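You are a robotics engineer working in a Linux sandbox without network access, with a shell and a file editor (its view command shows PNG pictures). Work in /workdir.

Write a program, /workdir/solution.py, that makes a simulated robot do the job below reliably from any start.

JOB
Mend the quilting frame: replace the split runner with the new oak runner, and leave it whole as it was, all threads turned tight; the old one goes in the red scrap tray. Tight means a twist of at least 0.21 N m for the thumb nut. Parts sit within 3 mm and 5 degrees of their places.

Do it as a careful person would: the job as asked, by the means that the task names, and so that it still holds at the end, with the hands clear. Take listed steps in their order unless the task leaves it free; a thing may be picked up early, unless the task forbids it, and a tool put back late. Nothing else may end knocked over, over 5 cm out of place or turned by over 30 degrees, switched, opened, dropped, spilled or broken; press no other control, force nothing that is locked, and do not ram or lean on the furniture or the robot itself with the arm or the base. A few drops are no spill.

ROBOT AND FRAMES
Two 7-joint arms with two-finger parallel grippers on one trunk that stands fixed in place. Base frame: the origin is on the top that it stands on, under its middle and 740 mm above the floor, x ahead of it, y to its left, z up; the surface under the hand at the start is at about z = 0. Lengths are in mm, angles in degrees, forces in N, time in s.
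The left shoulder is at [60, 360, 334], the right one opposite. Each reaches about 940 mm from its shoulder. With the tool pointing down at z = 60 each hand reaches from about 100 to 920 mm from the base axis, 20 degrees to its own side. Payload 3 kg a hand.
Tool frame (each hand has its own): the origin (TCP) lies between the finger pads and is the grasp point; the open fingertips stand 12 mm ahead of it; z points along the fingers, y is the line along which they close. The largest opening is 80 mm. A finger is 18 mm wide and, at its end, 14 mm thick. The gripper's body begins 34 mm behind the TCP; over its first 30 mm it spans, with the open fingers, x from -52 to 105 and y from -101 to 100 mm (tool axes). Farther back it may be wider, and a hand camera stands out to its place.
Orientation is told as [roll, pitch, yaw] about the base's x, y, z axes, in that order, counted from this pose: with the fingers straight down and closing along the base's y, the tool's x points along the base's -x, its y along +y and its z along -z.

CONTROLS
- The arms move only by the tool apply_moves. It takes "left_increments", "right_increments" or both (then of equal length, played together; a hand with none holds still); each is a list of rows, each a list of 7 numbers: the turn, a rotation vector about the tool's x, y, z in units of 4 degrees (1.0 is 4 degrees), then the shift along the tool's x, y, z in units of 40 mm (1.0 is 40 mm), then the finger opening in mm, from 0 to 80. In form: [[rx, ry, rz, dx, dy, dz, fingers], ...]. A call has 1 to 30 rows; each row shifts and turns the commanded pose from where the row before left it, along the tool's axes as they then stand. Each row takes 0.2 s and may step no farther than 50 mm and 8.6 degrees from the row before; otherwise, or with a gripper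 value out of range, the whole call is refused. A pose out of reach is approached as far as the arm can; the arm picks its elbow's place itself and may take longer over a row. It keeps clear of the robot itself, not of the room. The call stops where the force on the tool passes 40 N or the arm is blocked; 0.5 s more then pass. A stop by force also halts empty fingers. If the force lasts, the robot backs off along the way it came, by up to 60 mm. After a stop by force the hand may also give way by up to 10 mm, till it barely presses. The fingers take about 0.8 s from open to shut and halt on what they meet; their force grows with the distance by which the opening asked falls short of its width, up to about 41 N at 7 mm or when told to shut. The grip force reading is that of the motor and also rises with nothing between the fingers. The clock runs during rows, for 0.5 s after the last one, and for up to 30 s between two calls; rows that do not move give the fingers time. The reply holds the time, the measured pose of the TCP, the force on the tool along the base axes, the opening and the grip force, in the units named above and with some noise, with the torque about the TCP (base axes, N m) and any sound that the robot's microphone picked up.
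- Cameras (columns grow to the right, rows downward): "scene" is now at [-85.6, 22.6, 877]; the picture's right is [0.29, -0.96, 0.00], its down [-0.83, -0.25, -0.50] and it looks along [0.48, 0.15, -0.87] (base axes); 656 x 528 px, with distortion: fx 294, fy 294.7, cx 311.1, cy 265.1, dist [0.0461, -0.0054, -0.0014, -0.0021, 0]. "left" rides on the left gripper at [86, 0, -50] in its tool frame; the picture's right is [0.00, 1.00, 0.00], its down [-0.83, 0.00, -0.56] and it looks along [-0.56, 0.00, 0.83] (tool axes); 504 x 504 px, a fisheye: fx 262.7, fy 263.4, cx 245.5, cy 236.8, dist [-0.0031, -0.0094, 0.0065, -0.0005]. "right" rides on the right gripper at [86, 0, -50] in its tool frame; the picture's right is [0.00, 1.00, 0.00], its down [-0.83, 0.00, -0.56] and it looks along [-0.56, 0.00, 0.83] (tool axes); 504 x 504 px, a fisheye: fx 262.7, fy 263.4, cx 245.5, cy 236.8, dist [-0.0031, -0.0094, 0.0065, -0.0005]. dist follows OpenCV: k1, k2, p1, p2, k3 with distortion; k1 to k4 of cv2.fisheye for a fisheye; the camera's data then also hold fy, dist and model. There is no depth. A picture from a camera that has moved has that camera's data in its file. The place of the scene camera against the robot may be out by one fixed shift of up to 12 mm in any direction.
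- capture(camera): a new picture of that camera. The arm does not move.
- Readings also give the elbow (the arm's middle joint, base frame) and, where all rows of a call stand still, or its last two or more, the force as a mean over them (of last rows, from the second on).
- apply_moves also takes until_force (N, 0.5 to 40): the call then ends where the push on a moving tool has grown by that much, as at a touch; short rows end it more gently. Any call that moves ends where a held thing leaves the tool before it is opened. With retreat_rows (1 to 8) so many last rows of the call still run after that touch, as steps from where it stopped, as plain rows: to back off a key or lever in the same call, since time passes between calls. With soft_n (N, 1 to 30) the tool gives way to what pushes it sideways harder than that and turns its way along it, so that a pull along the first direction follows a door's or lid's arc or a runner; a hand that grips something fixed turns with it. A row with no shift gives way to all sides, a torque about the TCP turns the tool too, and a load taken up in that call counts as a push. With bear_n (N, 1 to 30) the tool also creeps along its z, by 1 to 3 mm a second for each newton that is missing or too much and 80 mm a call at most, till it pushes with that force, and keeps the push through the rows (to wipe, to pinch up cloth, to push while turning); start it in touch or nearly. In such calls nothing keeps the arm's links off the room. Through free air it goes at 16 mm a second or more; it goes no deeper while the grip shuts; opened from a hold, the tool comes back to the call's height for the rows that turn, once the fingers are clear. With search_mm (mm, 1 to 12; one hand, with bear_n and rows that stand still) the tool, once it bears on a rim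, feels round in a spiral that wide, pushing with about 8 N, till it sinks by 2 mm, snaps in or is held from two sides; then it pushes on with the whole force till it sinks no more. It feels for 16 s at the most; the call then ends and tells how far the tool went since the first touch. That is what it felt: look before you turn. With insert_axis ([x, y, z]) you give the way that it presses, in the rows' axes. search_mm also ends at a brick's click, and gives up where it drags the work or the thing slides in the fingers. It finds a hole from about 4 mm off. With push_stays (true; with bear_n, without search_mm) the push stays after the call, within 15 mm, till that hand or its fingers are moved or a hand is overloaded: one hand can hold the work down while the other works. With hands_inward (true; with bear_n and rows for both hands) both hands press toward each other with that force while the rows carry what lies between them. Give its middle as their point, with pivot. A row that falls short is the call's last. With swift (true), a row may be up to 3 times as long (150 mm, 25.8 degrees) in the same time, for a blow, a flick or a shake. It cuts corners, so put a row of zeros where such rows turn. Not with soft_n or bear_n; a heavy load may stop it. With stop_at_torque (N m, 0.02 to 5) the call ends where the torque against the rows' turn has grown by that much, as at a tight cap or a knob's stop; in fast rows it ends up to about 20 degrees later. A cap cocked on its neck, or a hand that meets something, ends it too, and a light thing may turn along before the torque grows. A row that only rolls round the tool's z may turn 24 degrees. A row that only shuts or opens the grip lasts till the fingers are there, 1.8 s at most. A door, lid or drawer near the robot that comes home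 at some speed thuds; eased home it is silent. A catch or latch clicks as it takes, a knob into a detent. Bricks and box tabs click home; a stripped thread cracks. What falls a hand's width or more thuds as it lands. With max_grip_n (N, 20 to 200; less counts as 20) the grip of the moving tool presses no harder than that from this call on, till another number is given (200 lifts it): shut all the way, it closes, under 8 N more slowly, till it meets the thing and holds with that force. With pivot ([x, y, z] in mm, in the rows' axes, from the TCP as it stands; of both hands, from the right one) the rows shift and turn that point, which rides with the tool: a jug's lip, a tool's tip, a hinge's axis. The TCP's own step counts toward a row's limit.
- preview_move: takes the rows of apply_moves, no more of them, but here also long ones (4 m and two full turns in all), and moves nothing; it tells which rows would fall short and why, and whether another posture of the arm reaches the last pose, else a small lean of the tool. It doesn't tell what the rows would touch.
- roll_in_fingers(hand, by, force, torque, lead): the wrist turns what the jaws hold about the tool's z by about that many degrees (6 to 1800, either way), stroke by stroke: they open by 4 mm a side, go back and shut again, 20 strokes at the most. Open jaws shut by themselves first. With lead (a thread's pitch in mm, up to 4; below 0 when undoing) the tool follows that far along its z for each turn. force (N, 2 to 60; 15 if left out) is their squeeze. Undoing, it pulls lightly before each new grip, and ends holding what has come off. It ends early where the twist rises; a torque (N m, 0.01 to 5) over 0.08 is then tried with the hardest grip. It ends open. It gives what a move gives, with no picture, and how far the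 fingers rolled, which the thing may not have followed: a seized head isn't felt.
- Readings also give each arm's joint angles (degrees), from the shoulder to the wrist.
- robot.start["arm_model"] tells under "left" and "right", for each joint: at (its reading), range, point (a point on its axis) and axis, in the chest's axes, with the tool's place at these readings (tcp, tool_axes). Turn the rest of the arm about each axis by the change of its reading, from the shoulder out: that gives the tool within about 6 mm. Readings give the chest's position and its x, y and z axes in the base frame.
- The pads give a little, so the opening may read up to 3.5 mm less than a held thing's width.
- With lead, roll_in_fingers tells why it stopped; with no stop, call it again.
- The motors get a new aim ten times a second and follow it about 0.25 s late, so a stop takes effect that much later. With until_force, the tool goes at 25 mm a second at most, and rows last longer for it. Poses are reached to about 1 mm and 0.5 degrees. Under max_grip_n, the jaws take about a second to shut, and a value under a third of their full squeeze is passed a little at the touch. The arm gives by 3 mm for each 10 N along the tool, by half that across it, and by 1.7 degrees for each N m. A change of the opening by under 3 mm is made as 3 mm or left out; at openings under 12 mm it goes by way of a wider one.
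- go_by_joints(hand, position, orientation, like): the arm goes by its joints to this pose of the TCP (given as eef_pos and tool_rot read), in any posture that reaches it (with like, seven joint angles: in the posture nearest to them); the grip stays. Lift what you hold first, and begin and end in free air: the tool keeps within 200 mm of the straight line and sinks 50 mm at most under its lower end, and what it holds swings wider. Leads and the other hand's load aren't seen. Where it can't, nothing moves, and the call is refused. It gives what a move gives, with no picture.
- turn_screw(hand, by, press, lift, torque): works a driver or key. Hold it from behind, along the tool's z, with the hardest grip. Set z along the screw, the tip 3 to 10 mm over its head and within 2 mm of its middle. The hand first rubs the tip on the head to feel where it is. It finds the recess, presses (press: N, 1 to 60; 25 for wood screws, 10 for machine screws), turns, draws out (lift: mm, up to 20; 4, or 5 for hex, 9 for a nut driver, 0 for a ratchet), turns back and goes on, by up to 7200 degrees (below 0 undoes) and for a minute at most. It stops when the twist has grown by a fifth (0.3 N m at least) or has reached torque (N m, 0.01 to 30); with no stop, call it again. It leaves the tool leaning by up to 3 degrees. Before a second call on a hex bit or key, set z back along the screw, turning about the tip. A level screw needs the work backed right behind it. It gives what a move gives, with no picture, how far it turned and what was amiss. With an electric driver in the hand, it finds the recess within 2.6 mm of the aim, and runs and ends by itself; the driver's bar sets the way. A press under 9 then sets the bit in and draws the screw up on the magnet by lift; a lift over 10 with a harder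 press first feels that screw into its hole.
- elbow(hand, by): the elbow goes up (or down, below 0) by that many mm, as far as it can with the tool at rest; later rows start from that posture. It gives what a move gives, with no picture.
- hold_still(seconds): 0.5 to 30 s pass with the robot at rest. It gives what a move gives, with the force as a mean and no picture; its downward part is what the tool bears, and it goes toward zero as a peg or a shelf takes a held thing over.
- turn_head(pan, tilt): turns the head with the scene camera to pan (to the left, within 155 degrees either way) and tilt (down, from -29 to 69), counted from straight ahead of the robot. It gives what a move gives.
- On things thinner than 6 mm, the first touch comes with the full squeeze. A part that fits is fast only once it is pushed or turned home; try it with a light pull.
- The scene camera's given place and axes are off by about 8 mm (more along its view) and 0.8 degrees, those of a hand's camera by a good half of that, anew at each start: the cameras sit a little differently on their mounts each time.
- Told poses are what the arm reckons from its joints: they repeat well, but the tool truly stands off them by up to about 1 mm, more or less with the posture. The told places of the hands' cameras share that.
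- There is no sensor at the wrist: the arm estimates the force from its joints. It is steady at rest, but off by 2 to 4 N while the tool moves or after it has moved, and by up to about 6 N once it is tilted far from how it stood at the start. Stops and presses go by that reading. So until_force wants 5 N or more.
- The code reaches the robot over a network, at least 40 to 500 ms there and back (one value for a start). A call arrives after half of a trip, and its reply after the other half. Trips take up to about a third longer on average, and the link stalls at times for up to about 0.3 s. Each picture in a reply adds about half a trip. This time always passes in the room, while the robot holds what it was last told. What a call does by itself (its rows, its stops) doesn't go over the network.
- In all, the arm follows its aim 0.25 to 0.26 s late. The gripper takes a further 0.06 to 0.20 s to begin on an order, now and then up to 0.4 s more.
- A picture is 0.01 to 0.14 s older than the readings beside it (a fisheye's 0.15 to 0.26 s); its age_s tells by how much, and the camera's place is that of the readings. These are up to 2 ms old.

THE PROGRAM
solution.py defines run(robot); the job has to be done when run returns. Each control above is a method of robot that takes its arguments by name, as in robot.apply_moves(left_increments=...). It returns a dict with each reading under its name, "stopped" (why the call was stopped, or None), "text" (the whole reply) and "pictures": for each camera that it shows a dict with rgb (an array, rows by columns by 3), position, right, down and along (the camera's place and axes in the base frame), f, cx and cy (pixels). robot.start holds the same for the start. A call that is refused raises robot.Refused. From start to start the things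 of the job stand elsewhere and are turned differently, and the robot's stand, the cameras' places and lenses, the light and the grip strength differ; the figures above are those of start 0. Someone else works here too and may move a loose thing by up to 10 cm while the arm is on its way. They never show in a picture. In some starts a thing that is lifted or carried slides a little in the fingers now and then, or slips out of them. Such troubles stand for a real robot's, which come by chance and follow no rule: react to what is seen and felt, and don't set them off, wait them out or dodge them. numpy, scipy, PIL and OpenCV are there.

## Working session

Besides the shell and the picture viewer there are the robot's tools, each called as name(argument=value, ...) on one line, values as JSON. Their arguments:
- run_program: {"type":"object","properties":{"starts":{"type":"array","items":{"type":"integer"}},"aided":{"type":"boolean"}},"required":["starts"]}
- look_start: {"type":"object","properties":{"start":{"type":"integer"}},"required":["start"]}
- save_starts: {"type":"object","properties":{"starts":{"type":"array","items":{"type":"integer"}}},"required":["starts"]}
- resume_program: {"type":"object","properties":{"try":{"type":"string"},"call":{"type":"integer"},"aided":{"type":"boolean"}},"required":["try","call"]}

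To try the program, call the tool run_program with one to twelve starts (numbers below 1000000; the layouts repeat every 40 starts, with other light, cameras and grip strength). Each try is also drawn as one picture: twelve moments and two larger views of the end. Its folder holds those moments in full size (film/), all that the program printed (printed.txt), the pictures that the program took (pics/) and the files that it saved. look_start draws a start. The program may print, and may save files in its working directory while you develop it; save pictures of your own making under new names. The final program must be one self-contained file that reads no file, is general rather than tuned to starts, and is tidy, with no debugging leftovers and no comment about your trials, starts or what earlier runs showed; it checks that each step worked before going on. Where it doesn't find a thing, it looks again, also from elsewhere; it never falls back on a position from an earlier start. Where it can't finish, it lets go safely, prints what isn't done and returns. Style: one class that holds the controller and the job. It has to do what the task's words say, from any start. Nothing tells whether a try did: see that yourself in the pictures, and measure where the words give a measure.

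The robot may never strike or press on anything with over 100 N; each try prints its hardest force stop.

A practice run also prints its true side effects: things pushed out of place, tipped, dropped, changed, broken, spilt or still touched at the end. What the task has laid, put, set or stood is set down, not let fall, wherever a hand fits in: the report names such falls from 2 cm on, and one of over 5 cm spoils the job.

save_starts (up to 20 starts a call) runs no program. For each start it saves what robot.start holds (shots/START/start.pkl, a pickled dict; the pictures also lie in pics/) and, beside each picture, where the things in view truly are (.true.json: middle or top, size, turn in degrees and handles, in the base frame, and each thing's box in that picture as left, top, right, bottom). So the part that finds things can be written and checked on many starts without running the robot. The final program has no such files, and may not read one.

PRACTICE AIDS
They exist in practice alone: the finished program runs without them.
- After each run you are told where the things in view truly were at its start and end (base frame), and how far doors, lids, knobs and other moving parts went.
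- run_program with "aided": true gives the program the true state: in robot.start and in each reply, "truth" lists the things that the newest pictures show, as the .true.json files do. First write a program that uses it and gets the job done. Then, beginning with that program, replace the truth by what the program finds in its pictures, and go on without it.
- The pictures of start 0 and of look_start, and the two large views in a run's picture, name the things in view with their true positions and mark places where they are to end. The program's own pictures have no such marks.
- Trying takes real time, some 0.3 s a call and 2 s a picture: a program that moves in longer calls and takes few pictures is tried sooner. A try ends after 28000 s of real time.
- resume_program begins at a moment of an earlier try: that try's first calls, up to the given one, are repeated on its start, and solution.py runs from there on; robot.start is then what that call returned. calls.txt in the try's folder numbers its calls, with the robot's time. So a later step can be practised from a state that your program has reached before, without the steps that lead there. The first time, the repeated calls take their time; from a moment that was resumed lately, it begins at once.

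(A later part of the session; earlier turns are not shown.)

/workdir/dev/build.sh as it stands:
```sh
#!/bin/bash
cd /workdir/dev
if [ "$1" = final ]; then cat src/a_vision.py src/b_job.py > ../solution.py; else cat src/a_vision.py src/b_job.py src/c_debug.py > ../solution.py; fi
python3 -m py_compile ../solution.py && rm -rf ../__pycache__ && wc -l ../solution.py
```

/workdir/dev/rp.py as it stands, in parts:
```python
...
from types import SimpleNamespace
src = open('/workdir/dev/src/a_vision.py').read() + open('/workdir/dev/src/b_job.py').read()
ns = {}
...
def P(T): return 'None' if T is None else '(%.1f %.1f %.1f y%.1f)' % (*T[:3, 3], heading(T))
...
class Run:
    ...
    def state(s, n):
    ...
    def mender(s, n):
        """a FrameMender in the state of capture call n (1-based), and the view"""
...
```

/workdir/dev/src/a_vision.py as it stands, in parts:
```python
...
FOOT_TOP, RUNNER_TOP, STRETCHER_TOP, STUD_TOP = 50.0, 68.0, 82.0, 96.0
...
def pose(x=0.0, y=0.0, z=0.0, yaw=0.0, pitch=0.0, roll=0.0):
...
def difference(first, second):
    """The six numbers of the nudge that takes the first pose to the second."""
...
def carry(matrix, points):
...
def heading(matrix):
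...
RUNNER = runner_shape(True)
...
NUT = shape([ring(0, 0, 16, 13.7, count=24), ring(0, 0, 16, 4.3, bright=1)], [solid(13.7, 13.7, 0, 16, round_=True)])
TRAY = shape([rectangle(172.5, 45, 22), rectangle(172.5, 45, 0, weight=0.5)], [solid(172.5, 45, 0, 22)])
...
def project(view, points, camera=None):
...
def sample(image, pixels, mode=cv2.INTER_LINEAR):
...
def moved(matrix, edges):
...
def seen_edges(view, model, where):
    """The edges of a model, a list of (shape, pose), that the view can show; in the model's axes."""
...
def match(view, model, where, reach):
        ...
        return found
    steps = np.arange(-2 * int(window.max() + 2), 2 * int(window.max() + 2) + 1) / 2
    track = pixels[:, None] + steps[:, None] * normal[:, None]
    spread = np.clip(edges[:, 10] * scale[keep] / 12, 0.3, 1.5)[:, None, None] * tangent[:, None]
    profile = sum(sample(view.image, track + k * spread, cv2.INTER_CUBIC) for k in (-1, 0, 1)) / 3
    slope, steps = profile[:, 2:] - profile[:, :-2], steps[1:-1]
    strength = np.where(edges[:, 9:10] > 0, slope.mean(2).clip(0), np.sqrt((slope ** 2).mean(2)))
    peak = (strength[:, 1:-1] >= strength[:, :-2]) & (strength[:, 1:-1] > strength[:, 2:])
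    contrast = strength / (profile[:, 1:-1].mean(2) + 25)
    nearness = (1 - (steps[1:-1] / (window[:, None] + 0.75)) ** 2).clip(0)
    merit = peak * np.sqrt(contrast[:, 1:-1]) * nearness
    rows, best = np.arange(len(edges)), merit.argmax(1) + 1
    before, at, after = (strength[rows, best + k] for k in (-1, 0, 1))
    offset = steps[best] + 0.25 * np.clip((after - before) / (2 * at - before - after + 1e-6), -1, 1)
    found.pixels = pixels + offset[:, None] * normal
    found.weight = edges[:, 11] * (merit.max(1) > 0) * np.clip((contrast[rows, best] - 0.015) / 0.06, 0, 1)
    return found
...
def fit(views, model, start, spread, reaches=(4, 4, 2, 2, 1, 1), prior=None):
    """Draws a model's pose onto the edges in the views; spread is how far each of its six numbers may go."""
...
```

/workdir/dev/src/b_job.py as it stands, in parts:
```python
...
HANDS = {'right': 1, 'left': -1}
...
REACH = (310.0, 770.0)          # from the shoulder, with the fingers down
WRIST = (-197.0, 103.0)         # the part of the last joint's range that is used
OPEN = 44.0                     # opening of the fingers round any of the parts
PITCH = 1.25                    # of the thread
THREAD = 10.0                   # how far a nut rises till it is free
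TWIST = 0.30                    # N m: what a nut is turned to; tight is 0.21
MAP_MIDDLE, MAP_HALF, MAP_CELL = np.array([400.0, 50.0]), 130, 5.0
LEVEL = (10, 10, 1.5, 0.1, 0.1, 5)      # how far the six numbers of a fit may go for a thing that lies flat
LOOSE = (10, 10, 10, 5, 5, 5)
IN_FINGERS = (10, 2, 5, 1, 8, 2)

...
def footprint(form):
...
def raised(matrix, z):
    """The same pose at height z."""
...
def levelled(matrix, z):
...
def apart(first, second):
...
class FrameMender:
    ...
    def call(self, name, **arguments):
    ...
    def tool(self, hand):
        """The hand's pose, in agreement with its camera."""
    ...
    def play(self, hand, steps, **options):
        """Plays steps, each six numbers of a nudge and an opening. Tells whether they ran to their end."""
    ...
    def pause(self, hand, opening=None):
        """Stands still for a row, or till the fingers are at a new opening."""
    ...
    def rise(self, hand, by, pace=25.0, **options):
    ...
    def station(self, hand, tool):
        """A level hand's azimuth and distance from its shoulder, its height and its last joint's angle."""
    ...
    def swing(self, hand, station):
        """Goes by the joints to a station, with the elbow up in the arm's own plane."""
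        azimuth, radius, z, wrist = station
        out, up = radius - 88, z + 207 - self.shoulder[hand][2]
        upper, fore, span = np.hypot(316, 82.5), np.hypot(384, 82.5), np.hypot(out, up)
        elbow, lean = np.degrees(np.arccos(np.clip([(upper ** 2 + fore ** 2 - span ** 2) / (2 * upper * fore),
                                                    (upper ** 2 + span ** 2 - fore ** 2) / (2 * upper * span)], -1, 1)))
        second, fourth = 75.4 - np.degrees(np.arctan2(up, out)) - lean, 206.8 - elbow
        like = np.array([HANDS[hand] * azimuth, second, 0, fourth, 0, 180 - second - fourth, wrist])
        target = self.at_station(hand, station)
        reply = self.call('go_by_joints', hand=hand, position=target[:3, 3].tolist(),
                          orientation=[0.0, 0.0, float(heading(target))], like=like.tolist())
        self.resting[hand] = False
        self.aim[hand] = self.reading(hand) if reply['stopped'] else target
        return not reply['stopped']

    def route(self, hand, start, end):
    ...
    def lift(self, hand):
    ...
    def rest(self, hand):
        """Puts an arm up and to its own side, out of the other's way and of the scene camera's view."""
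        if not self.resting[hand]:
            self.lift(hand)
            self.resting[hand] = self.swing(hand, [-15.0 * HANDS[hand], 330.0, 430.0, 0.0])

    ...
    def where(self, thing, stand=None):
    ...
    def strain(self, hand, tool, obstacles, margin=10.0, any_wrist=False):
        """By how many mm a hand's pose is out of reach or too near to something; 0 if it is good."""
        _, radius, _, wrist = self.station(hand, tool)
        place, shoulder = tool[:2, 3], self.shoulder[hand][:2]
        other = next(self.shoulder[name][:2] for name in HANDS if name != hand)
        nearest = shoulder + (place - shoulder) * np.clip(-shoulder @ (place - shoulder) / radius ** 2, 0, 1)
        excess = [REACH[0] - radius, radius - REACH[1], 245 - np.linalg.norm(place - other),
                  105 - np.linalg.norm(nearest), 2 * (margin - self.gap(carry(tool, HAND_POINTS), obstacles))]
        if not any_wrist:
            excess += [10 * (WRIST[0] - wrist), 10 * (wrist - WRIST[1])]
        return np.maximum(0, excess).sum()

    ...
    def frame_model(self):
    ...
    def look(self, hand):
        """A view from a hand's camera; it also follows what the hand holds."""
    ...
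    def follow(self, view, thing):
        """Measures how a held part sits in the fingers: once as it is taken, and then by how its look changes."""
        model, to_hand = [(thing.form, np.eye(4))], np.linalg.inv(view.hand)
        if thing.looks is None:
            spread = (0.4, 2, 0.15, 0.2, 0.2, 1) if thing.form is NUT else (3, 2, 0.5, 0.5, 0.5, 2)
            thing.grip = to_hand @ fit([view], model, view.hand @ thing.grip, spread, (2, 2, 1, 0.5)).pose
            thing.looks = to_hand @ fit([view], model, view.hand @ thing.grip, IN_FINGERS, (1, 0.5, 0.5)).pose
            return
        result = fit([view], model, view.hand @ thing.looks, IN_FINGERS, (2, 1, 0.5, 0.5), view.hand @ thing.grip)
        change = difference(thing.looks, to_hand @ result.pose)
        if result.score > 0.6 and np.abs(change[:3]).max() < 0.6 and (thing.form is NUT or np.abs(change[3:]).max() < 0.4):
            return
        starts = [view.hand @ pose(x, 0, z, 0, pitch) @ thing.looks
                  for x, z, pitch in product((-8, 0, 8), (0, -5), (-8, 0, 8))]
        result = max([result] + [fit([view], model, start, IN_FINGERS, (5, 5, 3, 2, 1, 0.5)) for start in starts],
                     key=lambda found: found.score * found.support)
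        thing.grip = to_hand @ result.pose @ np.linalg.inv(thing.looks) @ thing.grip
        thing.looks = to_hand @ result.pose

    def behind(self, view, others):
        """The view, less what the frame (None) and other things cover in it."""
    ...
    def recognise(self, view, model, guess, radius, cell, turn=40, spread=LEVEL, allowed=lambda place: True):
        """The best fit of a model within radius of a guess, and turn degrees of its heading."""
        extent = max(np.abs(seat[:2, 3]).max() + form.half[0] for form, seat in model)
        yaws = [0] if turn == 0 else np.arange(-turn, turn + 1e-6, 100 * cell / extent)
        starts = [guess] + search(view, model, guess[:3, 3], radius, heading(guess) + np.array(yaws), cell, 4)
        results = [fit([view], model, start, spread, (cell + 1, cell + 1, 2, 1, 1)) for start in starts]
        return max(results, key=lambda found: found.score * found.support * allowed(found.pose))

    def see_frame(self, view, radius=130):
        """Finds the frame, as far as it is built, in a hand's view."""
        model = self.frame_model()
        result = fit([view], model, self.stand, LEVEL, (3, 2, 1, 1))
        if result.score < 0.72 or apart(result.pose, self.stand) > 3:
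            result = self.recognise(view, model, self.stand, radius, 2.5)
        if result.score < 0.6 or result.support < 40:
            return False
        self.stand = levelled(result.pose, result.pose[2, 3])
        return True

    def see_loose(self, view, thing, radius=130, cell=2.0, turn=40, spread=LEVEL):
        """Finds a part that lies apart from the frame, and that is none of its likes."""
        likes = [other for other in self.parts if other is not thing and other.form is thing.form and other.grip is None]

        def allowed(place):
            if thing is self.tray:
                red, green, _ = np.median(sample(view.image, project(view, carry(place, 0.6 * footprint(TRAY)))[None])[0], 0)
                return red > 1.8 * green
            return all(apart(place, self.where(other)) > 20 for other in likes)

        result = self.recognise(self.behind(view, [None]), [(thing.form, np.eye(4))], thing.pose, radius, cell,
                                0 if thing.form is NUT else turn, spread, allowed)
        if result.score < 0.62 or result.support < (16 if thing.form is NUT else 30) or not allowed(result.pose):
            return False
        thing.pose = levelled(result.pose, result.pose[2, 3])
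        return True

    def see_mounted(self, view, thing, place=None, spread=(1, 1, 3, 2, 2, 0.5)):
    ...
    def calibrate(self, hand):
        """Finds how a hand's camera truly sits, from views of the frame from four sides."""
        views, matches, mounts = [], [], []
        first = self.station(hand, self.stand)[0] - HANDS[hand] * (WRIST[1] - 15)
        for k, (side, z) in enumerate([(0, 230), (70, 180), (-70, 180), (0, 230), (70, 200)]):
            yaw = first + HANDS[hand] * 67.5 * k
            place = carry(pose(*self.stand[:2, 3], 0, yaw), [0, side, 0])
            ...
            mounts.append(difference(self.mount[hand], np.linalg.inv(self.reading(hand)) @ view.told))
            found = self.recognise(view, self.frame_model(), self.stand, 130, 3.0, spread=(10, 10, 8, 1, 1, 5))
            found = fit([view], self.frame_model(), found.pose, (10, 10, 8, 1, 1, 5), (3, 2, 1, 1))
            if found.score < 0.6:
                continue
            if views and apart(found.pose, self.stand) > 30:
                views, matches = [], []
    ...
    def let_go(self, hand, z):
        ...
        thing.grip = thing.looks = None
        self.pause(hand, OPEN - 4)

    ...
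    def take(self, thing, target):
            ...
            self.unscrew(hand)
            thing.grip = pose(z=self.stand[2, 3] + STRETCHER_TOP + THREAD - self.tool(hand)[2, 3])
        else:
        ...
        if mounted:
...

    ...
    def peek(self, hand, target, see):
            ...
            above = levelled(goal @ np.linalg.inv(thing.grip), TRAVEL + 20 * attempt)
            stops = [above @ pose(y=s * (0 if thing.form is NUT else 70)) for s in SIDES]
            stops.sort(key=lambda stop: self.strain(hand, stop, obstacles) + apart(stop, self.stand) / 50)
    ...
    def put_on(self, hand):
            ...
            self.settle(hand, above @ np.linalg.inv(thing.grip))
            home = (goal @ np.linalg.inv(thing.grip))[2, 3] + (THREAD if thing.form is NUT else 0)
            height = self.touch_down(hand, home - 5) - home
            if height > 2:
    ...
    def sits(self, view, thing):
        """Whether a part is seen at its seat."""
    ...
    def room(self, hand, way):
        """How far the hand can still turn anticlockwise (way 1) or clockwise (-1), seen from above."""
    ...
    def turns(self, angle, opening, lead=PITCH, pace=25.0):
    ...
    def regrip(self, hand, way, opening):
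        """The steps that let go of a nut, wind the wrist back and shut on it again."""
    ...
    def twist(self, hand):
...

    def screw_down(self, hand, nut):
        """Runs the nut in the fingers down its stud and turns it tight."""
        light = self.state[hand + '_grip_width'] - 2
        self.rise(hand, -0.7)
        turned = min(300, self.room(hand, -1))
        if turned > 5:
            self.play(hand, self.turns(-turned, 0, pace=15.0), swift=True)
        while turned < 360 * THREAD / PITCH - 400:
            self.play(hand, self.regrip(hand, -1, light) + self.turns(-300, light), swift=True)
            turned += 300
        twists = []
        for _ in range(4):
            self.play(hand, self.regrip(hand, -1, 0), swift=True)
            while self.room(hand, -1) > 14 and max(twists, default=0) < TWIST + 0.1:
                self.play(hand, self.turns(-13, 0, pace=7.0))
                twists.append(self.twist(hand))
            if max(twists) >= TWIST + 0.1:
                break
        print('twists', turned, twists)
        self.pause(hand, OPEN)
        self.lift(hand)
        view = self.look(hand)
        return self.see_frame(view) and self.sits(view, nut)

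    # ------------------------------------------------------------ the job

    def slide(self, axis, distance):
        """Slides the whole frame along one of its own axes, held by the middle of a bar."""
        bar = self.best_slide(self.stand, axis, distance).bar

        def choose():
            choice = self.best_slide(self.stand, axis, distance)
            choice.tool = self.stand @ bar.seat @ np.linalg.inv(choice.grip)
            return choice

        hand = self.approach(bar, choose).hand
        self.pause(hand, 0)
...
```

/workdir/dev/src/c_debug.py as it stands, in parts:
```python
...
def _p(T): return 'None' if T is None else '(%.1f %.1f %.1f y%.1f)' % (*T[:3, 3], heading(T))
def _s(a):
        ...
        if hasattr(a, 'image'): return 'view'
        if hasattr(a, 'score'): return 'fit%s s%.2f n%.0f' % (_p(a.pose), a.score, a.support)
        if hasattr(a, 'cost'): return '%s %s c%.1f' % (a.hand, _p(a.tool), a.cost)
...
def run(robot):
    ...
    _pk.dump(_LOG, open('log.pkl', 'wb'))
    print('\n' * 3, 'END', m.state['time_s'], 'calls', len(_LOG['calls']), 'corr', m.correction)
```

View /workdir/dev/out.png

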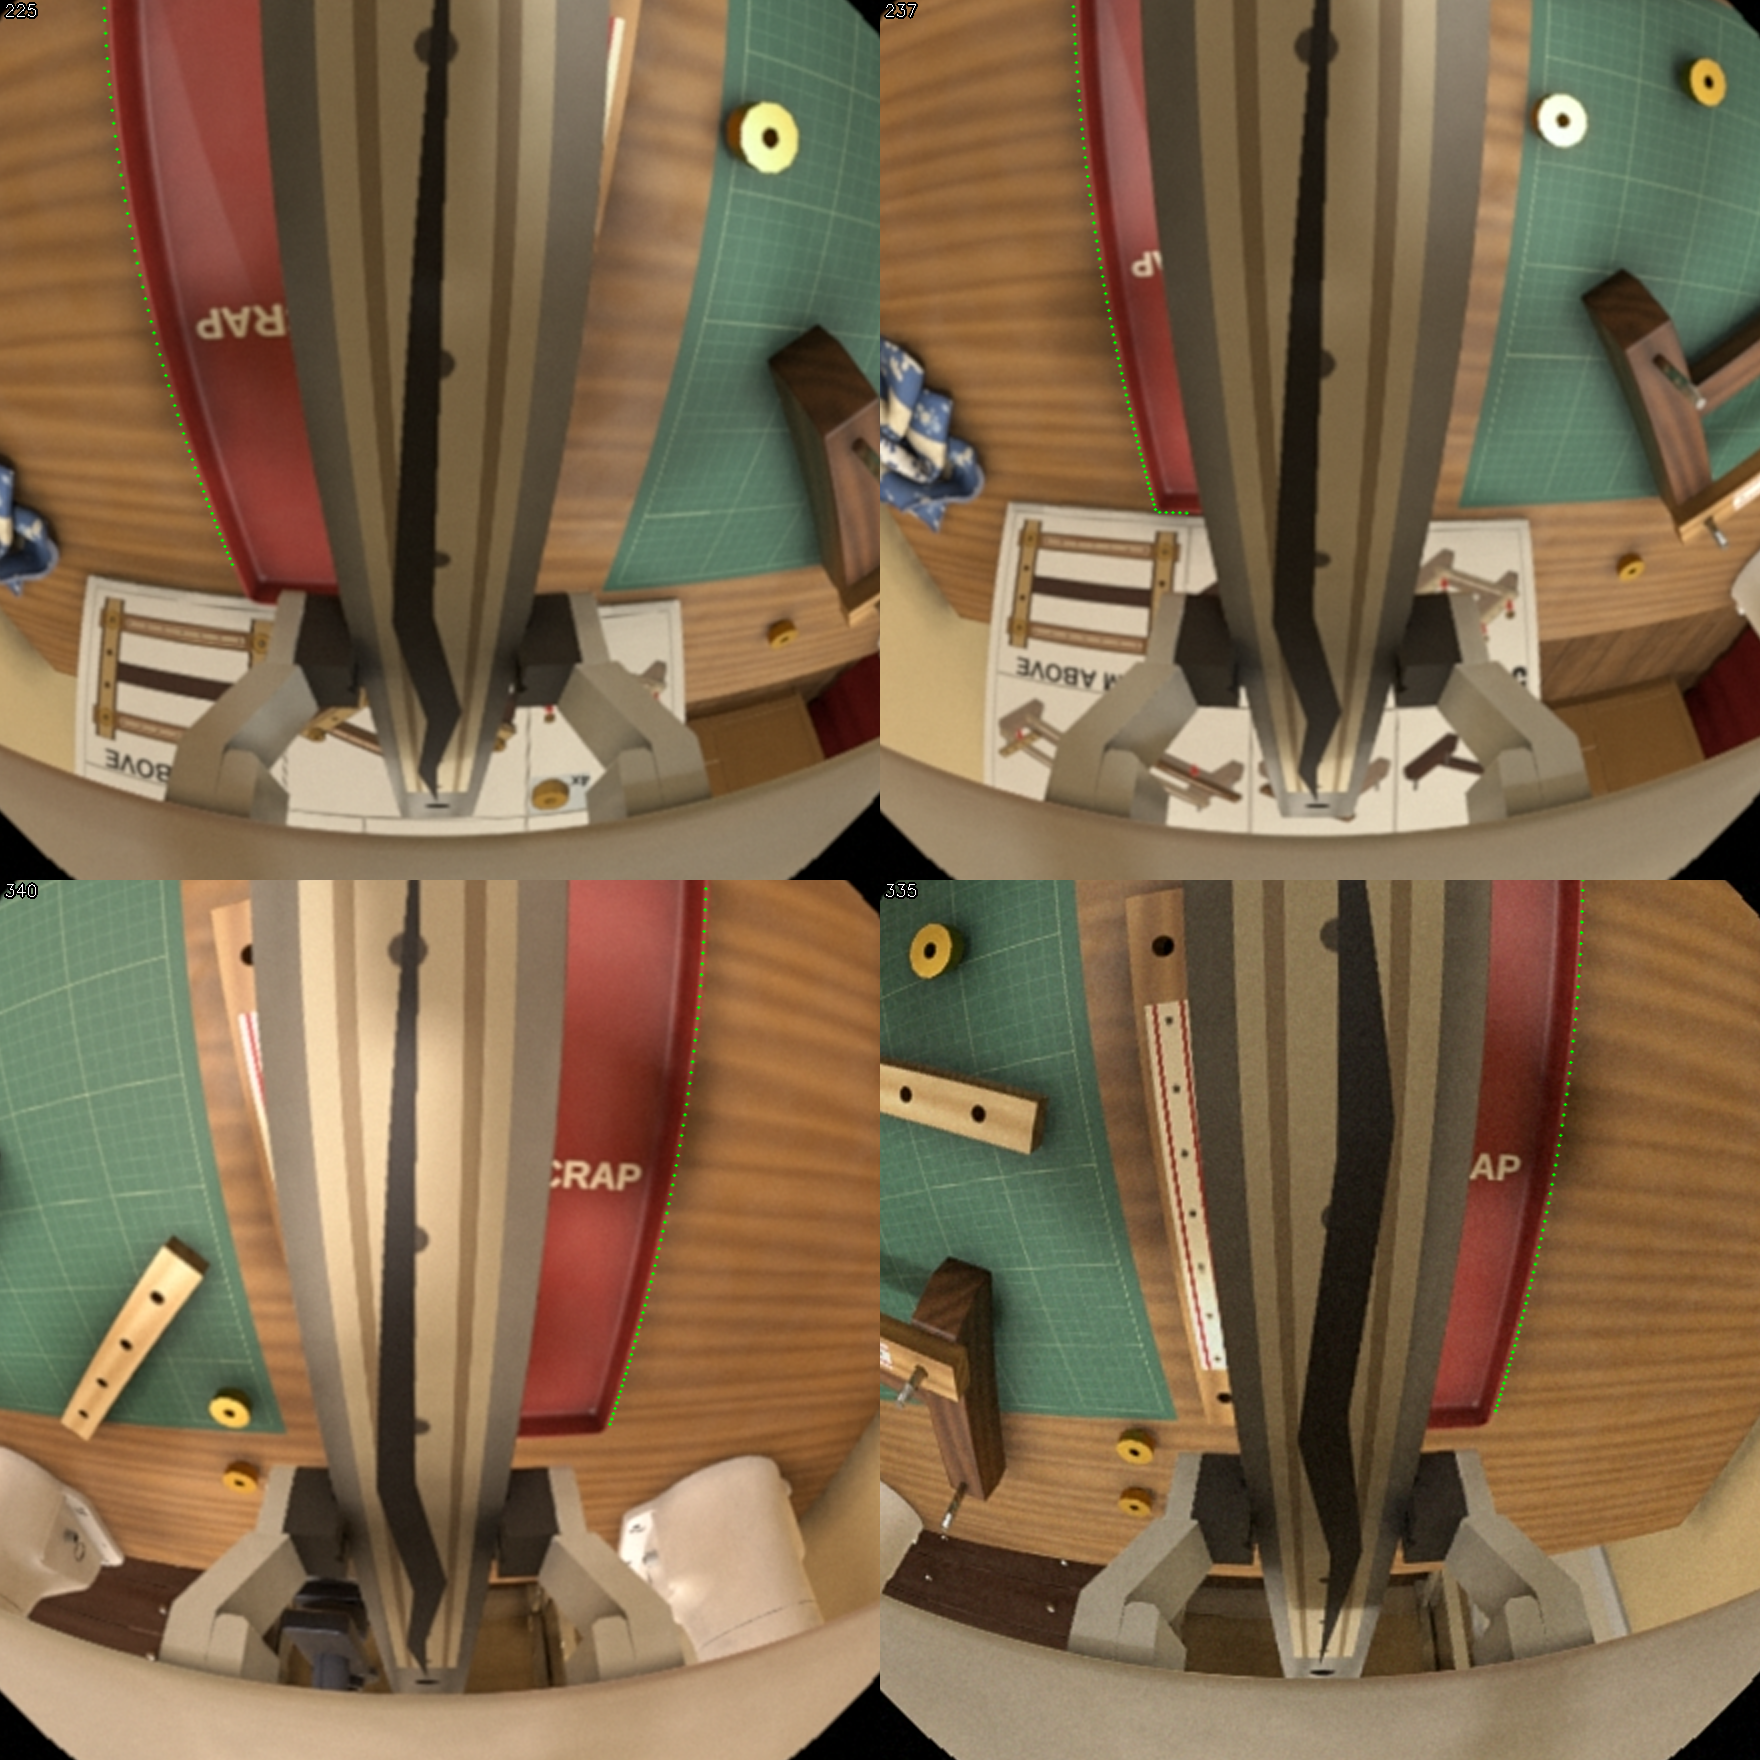

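```bash
cd /workdir/dev; cp -r src src_v1; python3 - <<'EOF'
import re
p='src/a_vision.py'; s=open(p).read()
s=s.replace("contrast = strength / (profile[:, 1:-1].mean(2) + 25)","contrast = strength / (profile[:, 1:-1].mean(2).clip(0) + 25)")
open(p,'w').write(s)
p='src/b_job.py'; s=open(p).read()
def rep(a,b,n=1):
    global s
    assert s.count(a)==n,(a,s.count(a))
    s=s.replace(a,b)
rep("IN_FINGERS = (10, 2, 5, 1, 8, 2)","IN_FINGERS = (2, 1, 5, 0.7, 5, 1.5)")
rep("THREAD = 10.0                   # how far a nut rises till it is free","THREAD = 10.0                   # how far a nut rises till it is free\nREST = (15.0, 330.0, 560.0)     # azimuth outward, distance from the shoulder and height of a resting hand")
rep("""        reply = self.call('go_by_joints', hand=hand, position=target[:3, 3].tolist(),
                          orientation=[0.0, 0.0, float(heading(target))], like=like.tolist())
""","""        try:
            reply = self.call('go_by_joints', hand=hand, position=target[:3, 3].tolist(),
                              orientation=[0.0, 0.0, float(heading(target))], like=like.tolist())
        except self.robot.Refused:
            return False
""")
rep("[-15.0 * HANDS[hand], 330.0, 430.0, 0.0])","[-HANDS[hand] * REST[0], *REST[1:], 0.0])")
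rep("""        excess = [REACH[0] - radius, radius - REACH[1], 245 - np.linalg.norm(place - other),
""","""        parked = other + REST[1] * np.array([np.cos(np.radians(REST[0])), HANDS[hand] * np.sin(np.radians(REST[0]))])
        excess = [REACH[0] - radius, radius - REACH[1], 245 - np.linalg.norm(place - other),
                  170 - np.linalg.norm(place - parked),
""")
rep("""            spread = (0.4, 2, 0.15, 0.2, 0.2, 1) if thing.form is NUT else (3, 2, 0.5, 0.5, 0.5, 2)
""","""            spread = (0.3, 1, 0.6, 0.1, 0.1, 1) if thing.form is NUT else (3, 2, 0.5, 0.5, 0.5, 2)
""")
rep("""        change = difference(thing.looks, to_hand @ result.pose)
        if result.score > 0.6 and np.abs(change[:3]).max() < 0.6 and (thing.form is NUT or np.abs(change[3:]).max() < 0.4):
            return
        starts = [view.hand @ pose(x, 0, z, 0, pitch) @ thing.looks
                  for x, z, pitch in product((-8, 0, 8), (0, -5), (-8, 0, 8))]
""","""        points = seen_edges(view, model, result.pose)[:, :3]
        moves = project(view, carry(result.pose, points)) - project(view, carry(view.hand @ thing.looks, points))
        if result.score > 0.55 and np.percentile(np.linalg.norm(moves, axis=1), 80) < 0.8:
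            return
        starts = [view.hand @ pose(0, 0, z, 0, pitch) @ thing.looks for z, pitch in product((0, -3, -6), (-8, 0, 8))]
""")
rep("thing.grip = pose(z=self.stand[2, 3] + STRETCHER_TOP + THREAD - self.tool(hand)[2, 3])","thing.grip = pose(z=self.stand[2, 3] + STRETCHER_TOP + 7.7 - self.tool(hand)[2, 3])")
rep("""        result = fit([view], model, self.stand, LEVEL, (3, 2, 1, 1))
        if result.score < 0.72 or apart(result.pose, self.stand) > 3:
            result = self.recognise(view, model, self.stand, radius, 2.5)
""","""        result = fit([view], model, levelled(self.stand, 0), LEVEL, (3, 2, 1, 1))
        if result.score < 0.72 or apart(result.pose, self.stand) > 3:
            result = self.recognise(view, model, levelled(self.stand, 0), radius, 2.5)
""")
rep("""                red, green, _ = np.median(sample(view.image, project(view, carry(place, 0.6 * footprint(TRAY)))[None])[0], 0)
                return red > 1.8 * green
            return all(apart(place, self.where(other)) > 20 for other in likes)

        result = self.recognise(self.behind(view, [None]), [(thing.form, np.eye(4))], thing.pose, radius, cell,
                                0 if thing.form is NUT else turn, spread, allowed)
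""","""                edges = moved(place, seen_edges(view, model, place))
                inside = (edges[:, :3] + 12 * edges[:, 6:9])[edges[:, 2] > place[2, 3] + 10]
                colours = sample(view.image, project(view, inside)[None])[0] if len(inside) else np.zeros((1, 3))
                return np.mean(colours[:, 0] > 1.8 * colours[:, 1]) > 0.6
            return all(np.any(np.abs(difference(self.where(other), place)[:2]) > 1.5 * thing.form.half[:2])
                       for other in likes)

        view, model = self.behind(view, [None]), [(thing.form, np.eye(4))]
        result = self.recognise(view, model, levelled(thing.pose, 0), radius, cell, 0 if thing.form is NUT else turn,
                                spread, allowed)
""")
rep("""        first = self.station(hand, self.stand)[0] - HANDS[hand] * (WRIST[1] - 15)
""","""        first, height = self.station(hand, self.stand)[0] - HANDS[hand] * (WRIST[1] - 15), 0.0
""")
rep("""            found = self.recognise(view, self.frame_model(), self.stand, 130, 3.0, spread=(10, 10, 8, 1, 1, 5))
            found = fit([view], self.frame_model(), found.pose, (10, 10, 8, 1, 1, 5), (3, 2, 1, 1))
            if found.score < 0.6:
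                continue
""","""            for z in height + np.array([0, 7, -7, 14, -14, 21, -21]):
                found = self.recognise(view, self.frame_model(), raised(self.stand, z), 130, 3.0, spread=LOOSE)
                found = fit([view], self.frame_model(), found.pose, LOOSE, (3, 2, 1, 1))
                if found.score > 0.68:
                    break
            else:
                continue
            height = found.pose[2, 3]
""")
rep("LOOSE = (10, 10, 10, 5, 5, 5)","LOOSE = (10, 10, 8, 1, 1, 5)")
rep("self.pause(hand, OPEN - 4)","self.pause(hand, 2 * thing.form.half[1] + 7)")
rep("pose(y=s * (0 if thing.form is NUT else 70))","pose(y=s * (0 if thing.form is NUT else 120))")
rep("""            home = (goal @ np.linalg.inv(thing.grip))[2, 3] + (THREAD if thing.form is NUT else 0)
""","""            home = (goal @ np.linalg.inv(thing.grip))[2, 3] + (THREAD - 0.5 if thing.form is NUT else 0)
""")
a=s.index("    def screw_down("); b=s.index("    # ------------------------------------------------------------ the job")
s=s[:a]+'''    def screw_down(self, hand, nut):
        """Runs the nut in the fingers down its stud and turns it tight."""
        def note(what):
            print('   ', what, np.round(self.tool(hand)[2, 3], 1), self.state[hand + '_contact_force'], self.state[hand + '_ft_torque'],
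                  self.state[hand + '_grip_width'], self.state[hand + '_grasp_force'], self.state[hand + '_joint angles'][6])
        light = self.state[hand + '_grip_width'] - 2
        self.rise(hand, -0.7)
        note('start')
        turned = min(300, self.room(hand, -1))
        if turned > 5:
            self.play(hand, self.turns(-turned, 0, pace=15.0), swift=True)
        note('first %.0f' % turned)
        self.call('capture', camera=hand)
        while turned < 360 * THREAD / PITCH + 100:
            self.play(hand, self.regrip(hand, -1, light) + self.turns(-300, light), swift=True)
            turned += 300
            note('stroke %.0f' % turned)
            self.call('capture', camera=hand)
        self.play(hand, self.regrip(hand, -1, OPEN - 6), swift=True)
        free = []
        for _ in range(5):
            self.play(hand, self.turns(-5, OPEN - 6, 0))
            free.append(self.twist(hand))
        self.pause(hand, 0)
        twists = [self.twist(hand)]
        while len(twists) < 30 and sum(t > np.median(free) + 0.33 for t in twists) < 1:
            self.play(hand, self.turns(-3, 0))
            twists.append(self.twist(hand))
        print('twists', free, twists)
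        note('end')
        self.pause(hand, OPEN)
        self.lift(hand)
        view = self.look(hand)
        return self.see_frame(view) and self.sits(view, nut)

'''+s[b:]
open(p,'w').write(s)
EOF
cat > t1.py <<'EOF'
from rp import *
for name, ns_ in (('008_start43', (225, 228, 231)), ('008_start40', (340,)), ('008_start46', (335,))):
    R = Run(name)
    for n in ns_:
        m, v = R.mender(n)
        v.blocks.append((RUNNER.solids, v.hand @ m.split.grip))
        print(m.see_loose(v, m.tray), P(m.tray.pose))
for name, prs in (('008_start43', ((55, 60), (86, 91), (117, 122), (148, 153))), ('008_start40', ((66, 71), (119, 124), (155, 160), (186, 191), (207, 212), (232, 237))), ('008_start41', ((39, 44), (74, 79), (105, 110), (182, 187), (208, 213), (257, 262))), ('008_start46', ((62, 67), (97, 102), (132, 137), (179, 184)))):
    R = Run(name)
    for a, b in prs:
        m, v = R.mender(a); t = m.held[v.name]
        if t.form is NUT: t.grip = pose(z=m.stand[2, 3] + 89.7 - v.hand[2, 3])
        m.follow(v, t); g = t.grip.copy()
        m2, v2 = R.mender(b); m.follow(v2, t)
        print(name, a, t.name, difference(np.eye(4), g), difference(g, t.grip))
EOF
python3 t1.py
```

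```text
False (719.9 34.4 0.0 y-89.3)
False (719.9 34.4 0.0 y-89.3)
True (714.8 31.5 0.0 y-89.1)
True (404.0 -167.5 -0.0 y-1.4)
True (709.9 45.4 -0.0 y88.6)
008_start43 55 thumb nut 1 [ -0.03   0.04 -19.53  -0.    -0.    -0.  ] [ 0.  0.  0.  0. -0.  0.]
008_start43 86 thumb nut 2 [ -0.03   0.17 -19.15  -0.    -0.    -0.  ] [-0.  0.  0.  0. -0.  0.]
008_start43 117 thumb nut 3 [ -0.13   0.06 -20.14  -0.    -0.01  -0.  ] [ 0.  0. -0. -0. -0.  0.]
008_start43 148 thumb nut 4 [ -0.11   0.23 -19.94  -0.    -0.    -0.  ] [ 0.  0.  0. -0.  0. -0.]
008_start40 66 thumb nut 1 [  0.03   0.2  -18.71  -0.    -0.     0.  ] [ 0.  0.  0.  0.  0. -0.]
008_start40 119 thumb nut 2 [  0.04   0.11 -19.25  -0.     0.     0.  ] [-0.  0.  0.  0. -0. -0.]
008_start40 155 thumb nut 3 [  0.04   0.12 -18.83  -0.     0.     0.  ] [ 0.  0.  0. -0.  0. -0.]
008_start40 186 thumb nut 4 [ -0.     0.26 -19.82  -0.     0.     0.  ] [ 0.  0.  0.  0. -0. -0.]
008_start40 207 stretcher 1 [  0.18   0.3  -15.23  -0.08  -0.04   0.01] [ 0.16 -0.03 -0.08  0.06  0.05 -0.01]
008_start40 232 stretcher 2 [ -0.72   0.28 -13.96   0.23  -0.21  -0.21] [ 0.23 -0.01 -0.12  0.09  0.16  0.05]
008_start41 39 thumb nut 1 [  0.    -0.07 -20.15  -0.     0.     0.  ] [ 0. -0. -0. -0.  0. -0.]
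008_start41 74 thumb nut 2 [  0.03  -0.05 -20.36  -0.     0.     0.  ] [ 0.  0.  0.  0. -0.  0.]
008_start41 105 thumb nut 3 [ -0.01  -0.03 -19.63   0.    -0.     0.  ] [ 0.  0.  0.  0.  0. -0.]
008_start41 182 thumb nut 4 [ -0.03   0.24 -19.29   0.     0.    -0.  ] [ 0.  0.  0.  0. -0.  0.]
008_start41 208 stretcher 1 [  0.25  -0.08 -15.4   -0.01  -0.29  -0.05] [ 0.24 -0.01 -3.34  0.02  0.3   0.09]
008_start41 257 stretcher 2 [  0.11  -0.07 -16.07   0.03  -0.12  -0.04] [ 0.23 -0.05 -0.18 -0.   -0.08 -0.06]
008_start46 62 thumb nut 1 [  0.04   0.   -19.06  -0.     0.     0.  ] [ 0.  0.  0.  0.  0. -0.]
008_start46 97 thumb nut 2 [ -0.09   0.01 -19.12   0.    -0.    -0.  ] [ 0. -0.  0. -0.  0.  0.]
008_start46 132 thumb nut 3 [ -0.03  -0.01 -19.24   0.    -0.    -0.  ] [ 0. -0.  0. -0.  0.  0.]
008_start46 179 thumb nut 4 [  0.01   0.24 -19.81  -0.     0.     0.  ] [ 0. -0.  0.  0.  0. -0.]
```

```bash
cd /workdir/dev; python3 - <<'EOF'
p='src/b_job.py'; s=open(p).read()
def rep(a,b,n=1):
    global s
    assert s.count(a)==n,(a,s.count(a))
    s=s.replace(a,b)
rep("""        return max(results, key=lambda found: found.score * found.support * allowed(found.pose))
""","""        return max(results, key=lambda found: found.score * found.support * allowed(found.pose)
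                   * (1.25 if apart(found.pose, guess) < 8 else 1))
""")
rep("""        if result.score < 0.62 or result.support < (16 if thing.form is NUT else 30) or not allowed(result.pose):
            return False
""","""        if result.score < 0.62 or result.support < (16 if thing.form is NUT else 30) or not allowed(result.pose):
            return False
        if result.doubt[:2].max() > 0.8 * cell:
            return False
""")
open(p,'w').write(s)
p='src/c_debug.py'; s=open(p).read()
s=s.replace("return 'fit%s s%.2f n%.0f' % (_p(a.pose), a.score, a.support)","return 'fit%s s%.2f n%.0f d%.2f' % (_p(a.pose), a.score, a.support, a.doubt[:2].max())")
s=s.replace("print('\\n' * 3, 'END'","print('\\n' + '.' * 1 + '\\n' * 2400, 'END'")
open(p,'w').write(s)
EOF
tail -3 src/c_debug.py; ./build.sh
```

```text
    _LOG['maps'] = None if m.maps is None else vars(m.maps)
    _pk.dump(_LOG, open('log.pkl', 'wb'))
    print('\n' + '.' * 1 + '\n' * 2400, 'END', m.state['time_s'], 'calls', len(_LOG['calls']), 'corr', m.correction)
1355 ../solution.py
```

run_program(starts=[40,41,42,43,44,45,47,48,49,51,52,53])

```text
start 40: the program ran to its end; ended at 733 s after 331 calls; force stops 0; side effects: runner split is still touched; picture: runs/009_start40/film.png
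truly, at the start (base frame, mm): frame stand middle [427.0, 360.0, 48.0], turned -137.0 degrees; oak runner middle [480.0, 303.0, 59.0], turned -137.0 degrees; oak runner middle [366.0, -37.0, 9.0], turned 4.0 degrees; frame stretcher middle [518.0, 445.0, 75.0], turned -47.0 degrees; frame stretcher middle [335.0, 274.0, 75.0], turned -47.0 degrees; thumb nut middle [465.0, 502.0, 90.0], turned -137.0 degrees; thumb nut middle [571.0, 388.0, 90.0], turned -137.0 degrees; thumb nut middle [282.0, 332.0, 90.0], turned -137.0 degrees; thumb nut middle [388.0, 217.0, 90.0], turned -137.0 degrees; split runner middle [374.0, 417.0, 59.0], turned -137.0 degrees; scrap tray top [380.0, -169.0, 4.0], turned -91.0 degrees; quilting frame leaflet middle [679.0, -114.0, 133.0], turned -91.0 degrees; red doll quilt middle [474.0, 724.0, 19.0], its own corners [[468.0, 718.0, 3.0], [554.0, 779.0, 14.0], [522.0, 641.0, 30.0], [394.0, 636.0, 3.0]], 34% lying open; red scrap tray middle [380.0, -169.0, 11.0], turned -91.0 degrees
truly, at the end (base frame, mm): frame stand middle [488.0, 293.0, 48.0], turned -137.0 degrees; oak runner middle [541.0, 236.0, 59.0], turned -137.0 degrees; oak runner middle [366.0, -37.0, 9.0], turned 4.0 degrees; frame stretcher middle [148.0, -86.0, 7.0], turned 88.0 degrees; frame stretcher middle [287.0, 95.0, 7.0], turned -25.0 degrees; thumb nut middle [688.0, 515.0, 8.0], turned -175.0 degrees; thumb nut middle [728.0, 255.0, 8.0], turned -11.0 degrees; thumb nut middle [267.0, 193.0, 8.0], turned 56.0 degrees; thumb nut middle [227.0, 35.0, 8.0], turned 67.0 degrees; split runner middle [378.0, 445.0, 549.0], turned 15.0 degrees; scrap tray top [380.0, -169.0, 4.0], turned -91.0 degrees












































































































































































































































































































































































































































































































































































































































































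









































































































































































































































































































































































































































































































































































































































































































































































































































































































































































































































































































































































































































































































































































































































































































































































































































































































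 END 732.5 calls 331 corr {'scene': array([-4.22, -4.45,  6.7 , -0.6 , -0.86, -0.13]), 'right': array([ 1.29,  1.58, -5.45, -0.06,  0.12, -0.46]), 'left': array([ 2.55, -2.2 , -1.58,  0.08, -0.1 ,  0.22])}

start 41: the program ran to its end; ended at 617 s after 293 calls; force stops 0; side effects: runner split is still touched; picture: runs/009_start41/film.png
truly, at the start (base frame, mm): frame stand middle [331.0, -171.0, 48.0], turned -43.0 degrees; oak runner middle [384.0, -114.0, 59.0], turned -43.0 degrees; oak runner middle [594.0, 30.0, 9.0], turned 89.0 degrees; frame stretcher middle [240.0, -86.0, 75.0], turned 47.0 degrees; frame stretcher middle [423.0, -256.0, 75.0], turned 47.0 degrees; thumb nut middle [186.0, -143.0, 90.0], turned -43.0 degrees; thumb nut middle [293.0, -29.0, 90.0], turned -43.0 degrees; thumb nut middle [370.0, -314.0, 90.0], turned -43.0 degrees; thumb nut middle [476.0, -199.0, 90.0], turned -43.0 degrees; split runner middle [278.0, -228.0, 59.0], turned -43.0 degrees; scrap tray top [696.0, 17.0, 4.0], turned 7.0 degrees; red scrap tray middle [696.0, 17.0, 11.0], turned 7.0 degrees; quilting frame leaflet middle [659.0, 331.0, 133.0], turned -1.0 degrees
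truly, at the end (base frame, mm): frame stand middle [332.0, -173.0, 48.0], turned -43.0 degrees; oak runner middle [385.0, -115.0, 59.0], turned -43.0 degrees; oak runner middle [594.0, 30.0, 9.0], turned 89.0 degrees; frame stretcher middle [171.0, 68.0, 7.0], turned 92.0 degrees; frame stretcher middle [471.0, 9.0, 7.0], turned 115.0 degrees; thumb nut middle [372.0, 167.0, 8.0], turned 36.0 degrees; thumb nut middle [291.0, 128.0, 8.0], turned -140.0 degrees; thumb nut middle [591.0, -292.0, 8.0], turned 135.0 degrees; thumb nut middle [650.0, -231.0, 8.0], turned 146.0 degrees; split runner middle [377.0, 445.0, 550.0], turned 15.0 degrees; scrap tray top [696.0, 17.0, 4.0], turned 7.0 degrees


























































































































































































































































































































































































































































































































































































































































































































































































































































































































































































































































































































































































































































































































































































































































































































































































































































































































































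



























































































































































































































































































































































































































































































































































































































 END 616.5 calls 293 corr {'scene': array([ 6.69,  2.05, -5.92,  0.51,  0.43,  0.3 ]), 'right': array([ 2.02, -2.37, -2.11,  0.14,  0.05, -0.11]), 'left': array([ 1.16,  0.68, -5.84, -0.14,  0.12, -0.22])}

start 42: the program ran to its end; ended at 1363 s after 582 calls; force stops 1, the hardest at 40 N; side effects: runner split on the floor; frame leaflet on the floor; scrap tray was pushed out of place; picture: runs/009_start42/film.png
truly, at the start (base frame, mm): frame stand middle [342.0, -70.0, 48.0], turned -10.0 degrees; oak runner middle [356.0, 7.0, 59.0], turned -10.0 degrees; oak runner middle [609.0, -9.0, 9.0], turned 89.0 degrees; frame stretcher middle [219.0, -48.0, 75.0], turned 80.0 degrees; frame stretcher middle [466.0, -92.0, 75.0], turned 80.0 degrees; thumb nut middle [206.0, -125.0, 90.0], turned -10.0 degrees; thumb nut middle [233.0, 29.0, 90.0], turned -10.0 degrees; thumb nut middle [452.0, -168.0, 90.0], turned -10.0 degrees; thumb nut middle [479.0, -15.0, 90.0], turned -10.0 degrees; split runner middle [329.0, -147.0, 59.0], turned -10.0 degrees; scrap tray top [715.0, 16.0, 4.0], turned 6.0 degrees; quilting frame leaflet middle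 [651.0, 327.0, 133.0], turned 4.0 degrees; red scrap tray middle [715.0, 16.0, 11.0], turned 6.0 degrees
truly, at the end (base frame, mm): frame stand middle [280.0, 1.0, 48.0], turned 15.0 degrees; oak runner middle [261.0, 77.0, 59.0], turned 15.0 degrees; oak runner middle [300.0, -75.0, 59.0], turned 15.0 degrees; frame stretcher middle [160.0, -30.0, 75.0], turned 105.0 degrees; frame stretcher middle [402.0, 33.0, 75.0], turned 105.0 degrees; thumb nut middle [811.0, -165.0, 8.0], turned 104.0 degrees; thumb nut middle [570.0, -361.0, 8.0], turned 25.0 degrees; thumb nut middle [234.0, -47.0, 8.0], turned -140.0 degrees; thumb nut middle [381.0, 108.0, 90.0], turned 92.0 degrees; split runner middle [270.0, 804.0, -731.0], turned 44.0 degrees






































































































































































































































































































































































































































































































































































































































































































































































































































































































































































































































































































































































































































































































































































































































































































































































































































































































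
































































































































































































































































































































































































































































































































































































































































































 END 1363.1 calls 581 corr {'scene': array([-7.53,  2.8 , -2.18,  0.32, -0.12,  0.36]), 'right': array([ 2.02, -4.97, 13.92,  0.69,  0.26,  0.04]), 'left': array([0., 0., 0., 0., 0., 0.])}

start 43: the program ran to its end; ended at 642 s after 302 calls; force stops 0; side effects: runner split is still touched; picture: runs/009_start43/film.png
truly, at the start (base frame, mm): frame stand middle [286.0, 25.0, 48.0], turned 39.0 degrees; oak runner middle [237.0, 85.0, 59.0], turned 39.0 degrees; oak runner middle [609.0, 12.0, 9.0], turned 84.0 degrees; frame stretcher middle [189.0, -54.0, 75.0], turned 129.0 degrees; frame stretcher middle [383.0, 104.0, 75.0], turned 129.0 degrees; thumb nut middle [238.0, -114.0, 90.0], turned 39.0 degrees; thumb nut middle [140.0, 7.0, 90.0], turned 39.0 degrees; thumb nut middle [432.0, 43.0, 90.0], turned 39.0 degrees; thumb nut middle [334.0, 164.0, 90.0], turned 39.0 degrees; split runner middle [335.0, -36.0, 59.0], turned 39.0 degrees; scrap tray top [718.0, 32.0, 4.0], turned 1.0 degrees; quilting frame leaflet middle [692.0, 322.0, 133.0], turned -1.0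 degrees; red scrap tray middle [718.0, 32.0, 11.0], turned 1.0 degrees
truly, at the end (base frame, mm): frame stand middle [308.0, 43.0, 48.0], turned 39.0 degrees; oak runner middle [259.0, 104.0, 59.0], turned 39.0 degrees; oak runner middle [609.0, 12.0, 9.0], turned 84.0 degrees; frame stretcher middle [509.0, -237.0, 7.0], turned -164.0 degrees; frame stretcher middle [429.0, -179.0, 7.0], turned -164.0 degrees; thumb nut middle [509.0, -317.0, 8.0], turned 145.0 degrees; thumb nut middle [688.0, -197.0, 8.0], turned 159.0 degrees; thumb nut middle [529.0, -57.0, 8.0], turned 174.0 degrees; thumb nut middle [429.0, -98.0, 8.0], turned -75.0 degrees; split runner middle [378.0, -446.0, 550.0], turned 165.0 degrees; scrap tray top [718.0, 32.0, 4.0], turned 1.0 degrees













































































































































































































































































































































































































































































































































































































































































































































































































































































































































































































































































































































































































































































































































































































































































































































































































































































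




















































































































































































































































































































































































































































































































































































































































































































 END 642.1 calls 302 corr {'scene': array([ -5.32,   3.46, -18.59,   0.1 ,  -0.83,   0.09]), 'right': array([-0.53, -2.49,  2.26, -0.16, -0.14,  0.04]), 'left': array([0., 0., 0., 0., 0., 0.])}

start 44: the program ran to its end; ended at 724 s after 339 calls; force stops 0; side effects: runner split is still touched; picture: runs/009_start44/film.png
truly, at the start (base frame, mm): frame stand middle [232.0, 117.0, 48.0], turned 10.0 degrees; oak runner middle [219.0, 193.0, 59.0], turned 10.0 degrees; oak runner middle [468.0, 342.0, 9.0], turned 129.0 degrees; frame stretcher middle [109.0, 96.0, 75.0], turned 100.0 degrees; frame stretcher middle [356.0, 138.0, 75.0], turned 100.0 degrees; thumb nut middle [122.0, 19.0, 90.0], turned 10.0 degrees; thumb nut middle [96.0, 172.0, 90.0], turned 10.0 degrees; thumb nut middle [369.0, 61.0, 90.0], turned 10.0 degrees; thumb nut middle [342.0, 215.0, 90.0], turned 10.0 degrees; split runner middle [245.0, 40.0, 59.0], turned 10.0 degrees; scrap tray top [561.0, 449.0, 4.0], turned 37.0 degrees; quilting frame leaflet middle [306.0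, 626.0, 133.0], turned 47.0 degrees; red scrap tray middle [561.0, 449.0, 11.0], turned 37.0 degrees; blue doll quilt middle [665.0, 732.0, 22.0], its own corners [[726.0, 669.0, 3.0], [599.0, 707.0, 3.0], [594.0, 829.0, 9.0], [661.0, 719.0, 72.0]], 27% lying open
truly, at the end (base frame, mm): frame stand middle [269.0, 62.0, 48.0], turned 10.0 degrees; oak runner middle [255.0, 139.0, 59.0], turned 10.0 degrees; oak runner middle [468.0, 342.0, 9.0], turned 129.0 degrees; frame stretcher middle [310.0, -158.0, 7.0], turned -170.0 degrees; frame stretcher middle [610.0, 142.0, 7.0], turned -125.0 degrees; thumb nut middle [550.0, -38.0, 8.0], turned 147.0 degrees; thumb nut middle [392.0, 279.0, 8.0], turned -103.0 degrees; thumb nut middle [490.0, -98.0, 8.0], turned 127.0 degrees; thumb nut middle [310.0, 282.0, 8.0], turned -40.0 degrees; split runner middle [378.0, 445.0, 547.0], turned 15.0 degrees; scrap tray top [561.0, 449.0, 4.0], turned 37.0 degrees











































































































































































































































































































































































































































































































































































































































































































































































































































































































































































































































































































































































































































































































































































































































































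










































































































































































































































































































































































































































































































































































































































































































































































































































































































 END 723.8 calls 339 corr {'scene': array([-3.02, -9.39,  3.24,  0.27,  0.09, -0.01]), 'right': array([ 0.25, -1.48, -5.85, -0.21,  0.34, -0.39]), 'left': array([ 1.93,  0.11, -8.21,  0.14,  0.27,  0.07])}

start 45: the program ran to its end; ended at 228 s after 95 calls; force stops 0; side effects: frame nut is still touched; picture: runs/009_start45/film.png
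truly, at the start (base frame, mm): frame stand middle [319.0, 359.0, 48.0], turned -74.0 degrees; oak runner middle [394.0, 381.0, 59.0], turned -74.0 degrees; oak runner middle [263.0, -19.0, 9.0], turned 3.0 degrees; frame stretcher middle [284.0, 479.0, 75.0], turned 16.0 degrees; frame stretcher middle [355.0, 239.0, 75.0], turned 16.0 degrees; thumb nut middle [209.0, 457.0, 90.0], turned -74.0 degrees; thumb nut middle [359.0, 501.0, 90.0], turned -74.0 degrees; thumb nut middle [280.0, 217.0, 90.0], turned -74.0 degrees; thumb nut middle [430.0, 261.0, 90.0], turned -74.0 degrees; split runner middle [245.0, 337.0, 59.0], turned -74.0 degrees; scrap tray top [270.0, -164.0, 4.0], turned -102.0 degrees; quilting frame leaflet middle [577.0, -141.0, 133.0], turned -92.0 degrees; red doll quilt middle [374.0, 724.0, 19.0], its own corners [[368.0, 718.0, 3.0], [454.0, 779.0, 14.0], [422.0, 641.0, 30.0], [294.0, 636.0, 3.0]], 34% lying open
truly, at the end (base frame, mm): frame stand middle [462.0, 402.0, 48.0], turned -74.0 degrees; oak runner middle [537.0, 423.0, 59.0], turned -74.0 degrees; oak runner middle [263.0, -19.0, 9.0], turned 3.0 degrees; frame stretcher middle [427.0, 522.0, 75.0], turned 16.0 degrees; frame stretcher middle [497.0, 282.0, 75.0], turned 16.0 degrees; thumb nut middle [352.0, 500.0, 90.0], turned -74.0 degrees; thumb nut middle [502.0, 543.0, 90.0], turned -74.0 degrees; thumb nut middle [422.0, 260.0, 90.0], turned -74.0 degrees; thumb nut middle [379.0, 445.0, 549.0], turned -94.0 degrees; split runner middle [387.0, 380.0, 59.0], turned -74.0 degrees; scrap tray top [270.0, -164.0, 4.0], turned -102.0 degrees
























































































































































































































































































































































































































































































































































































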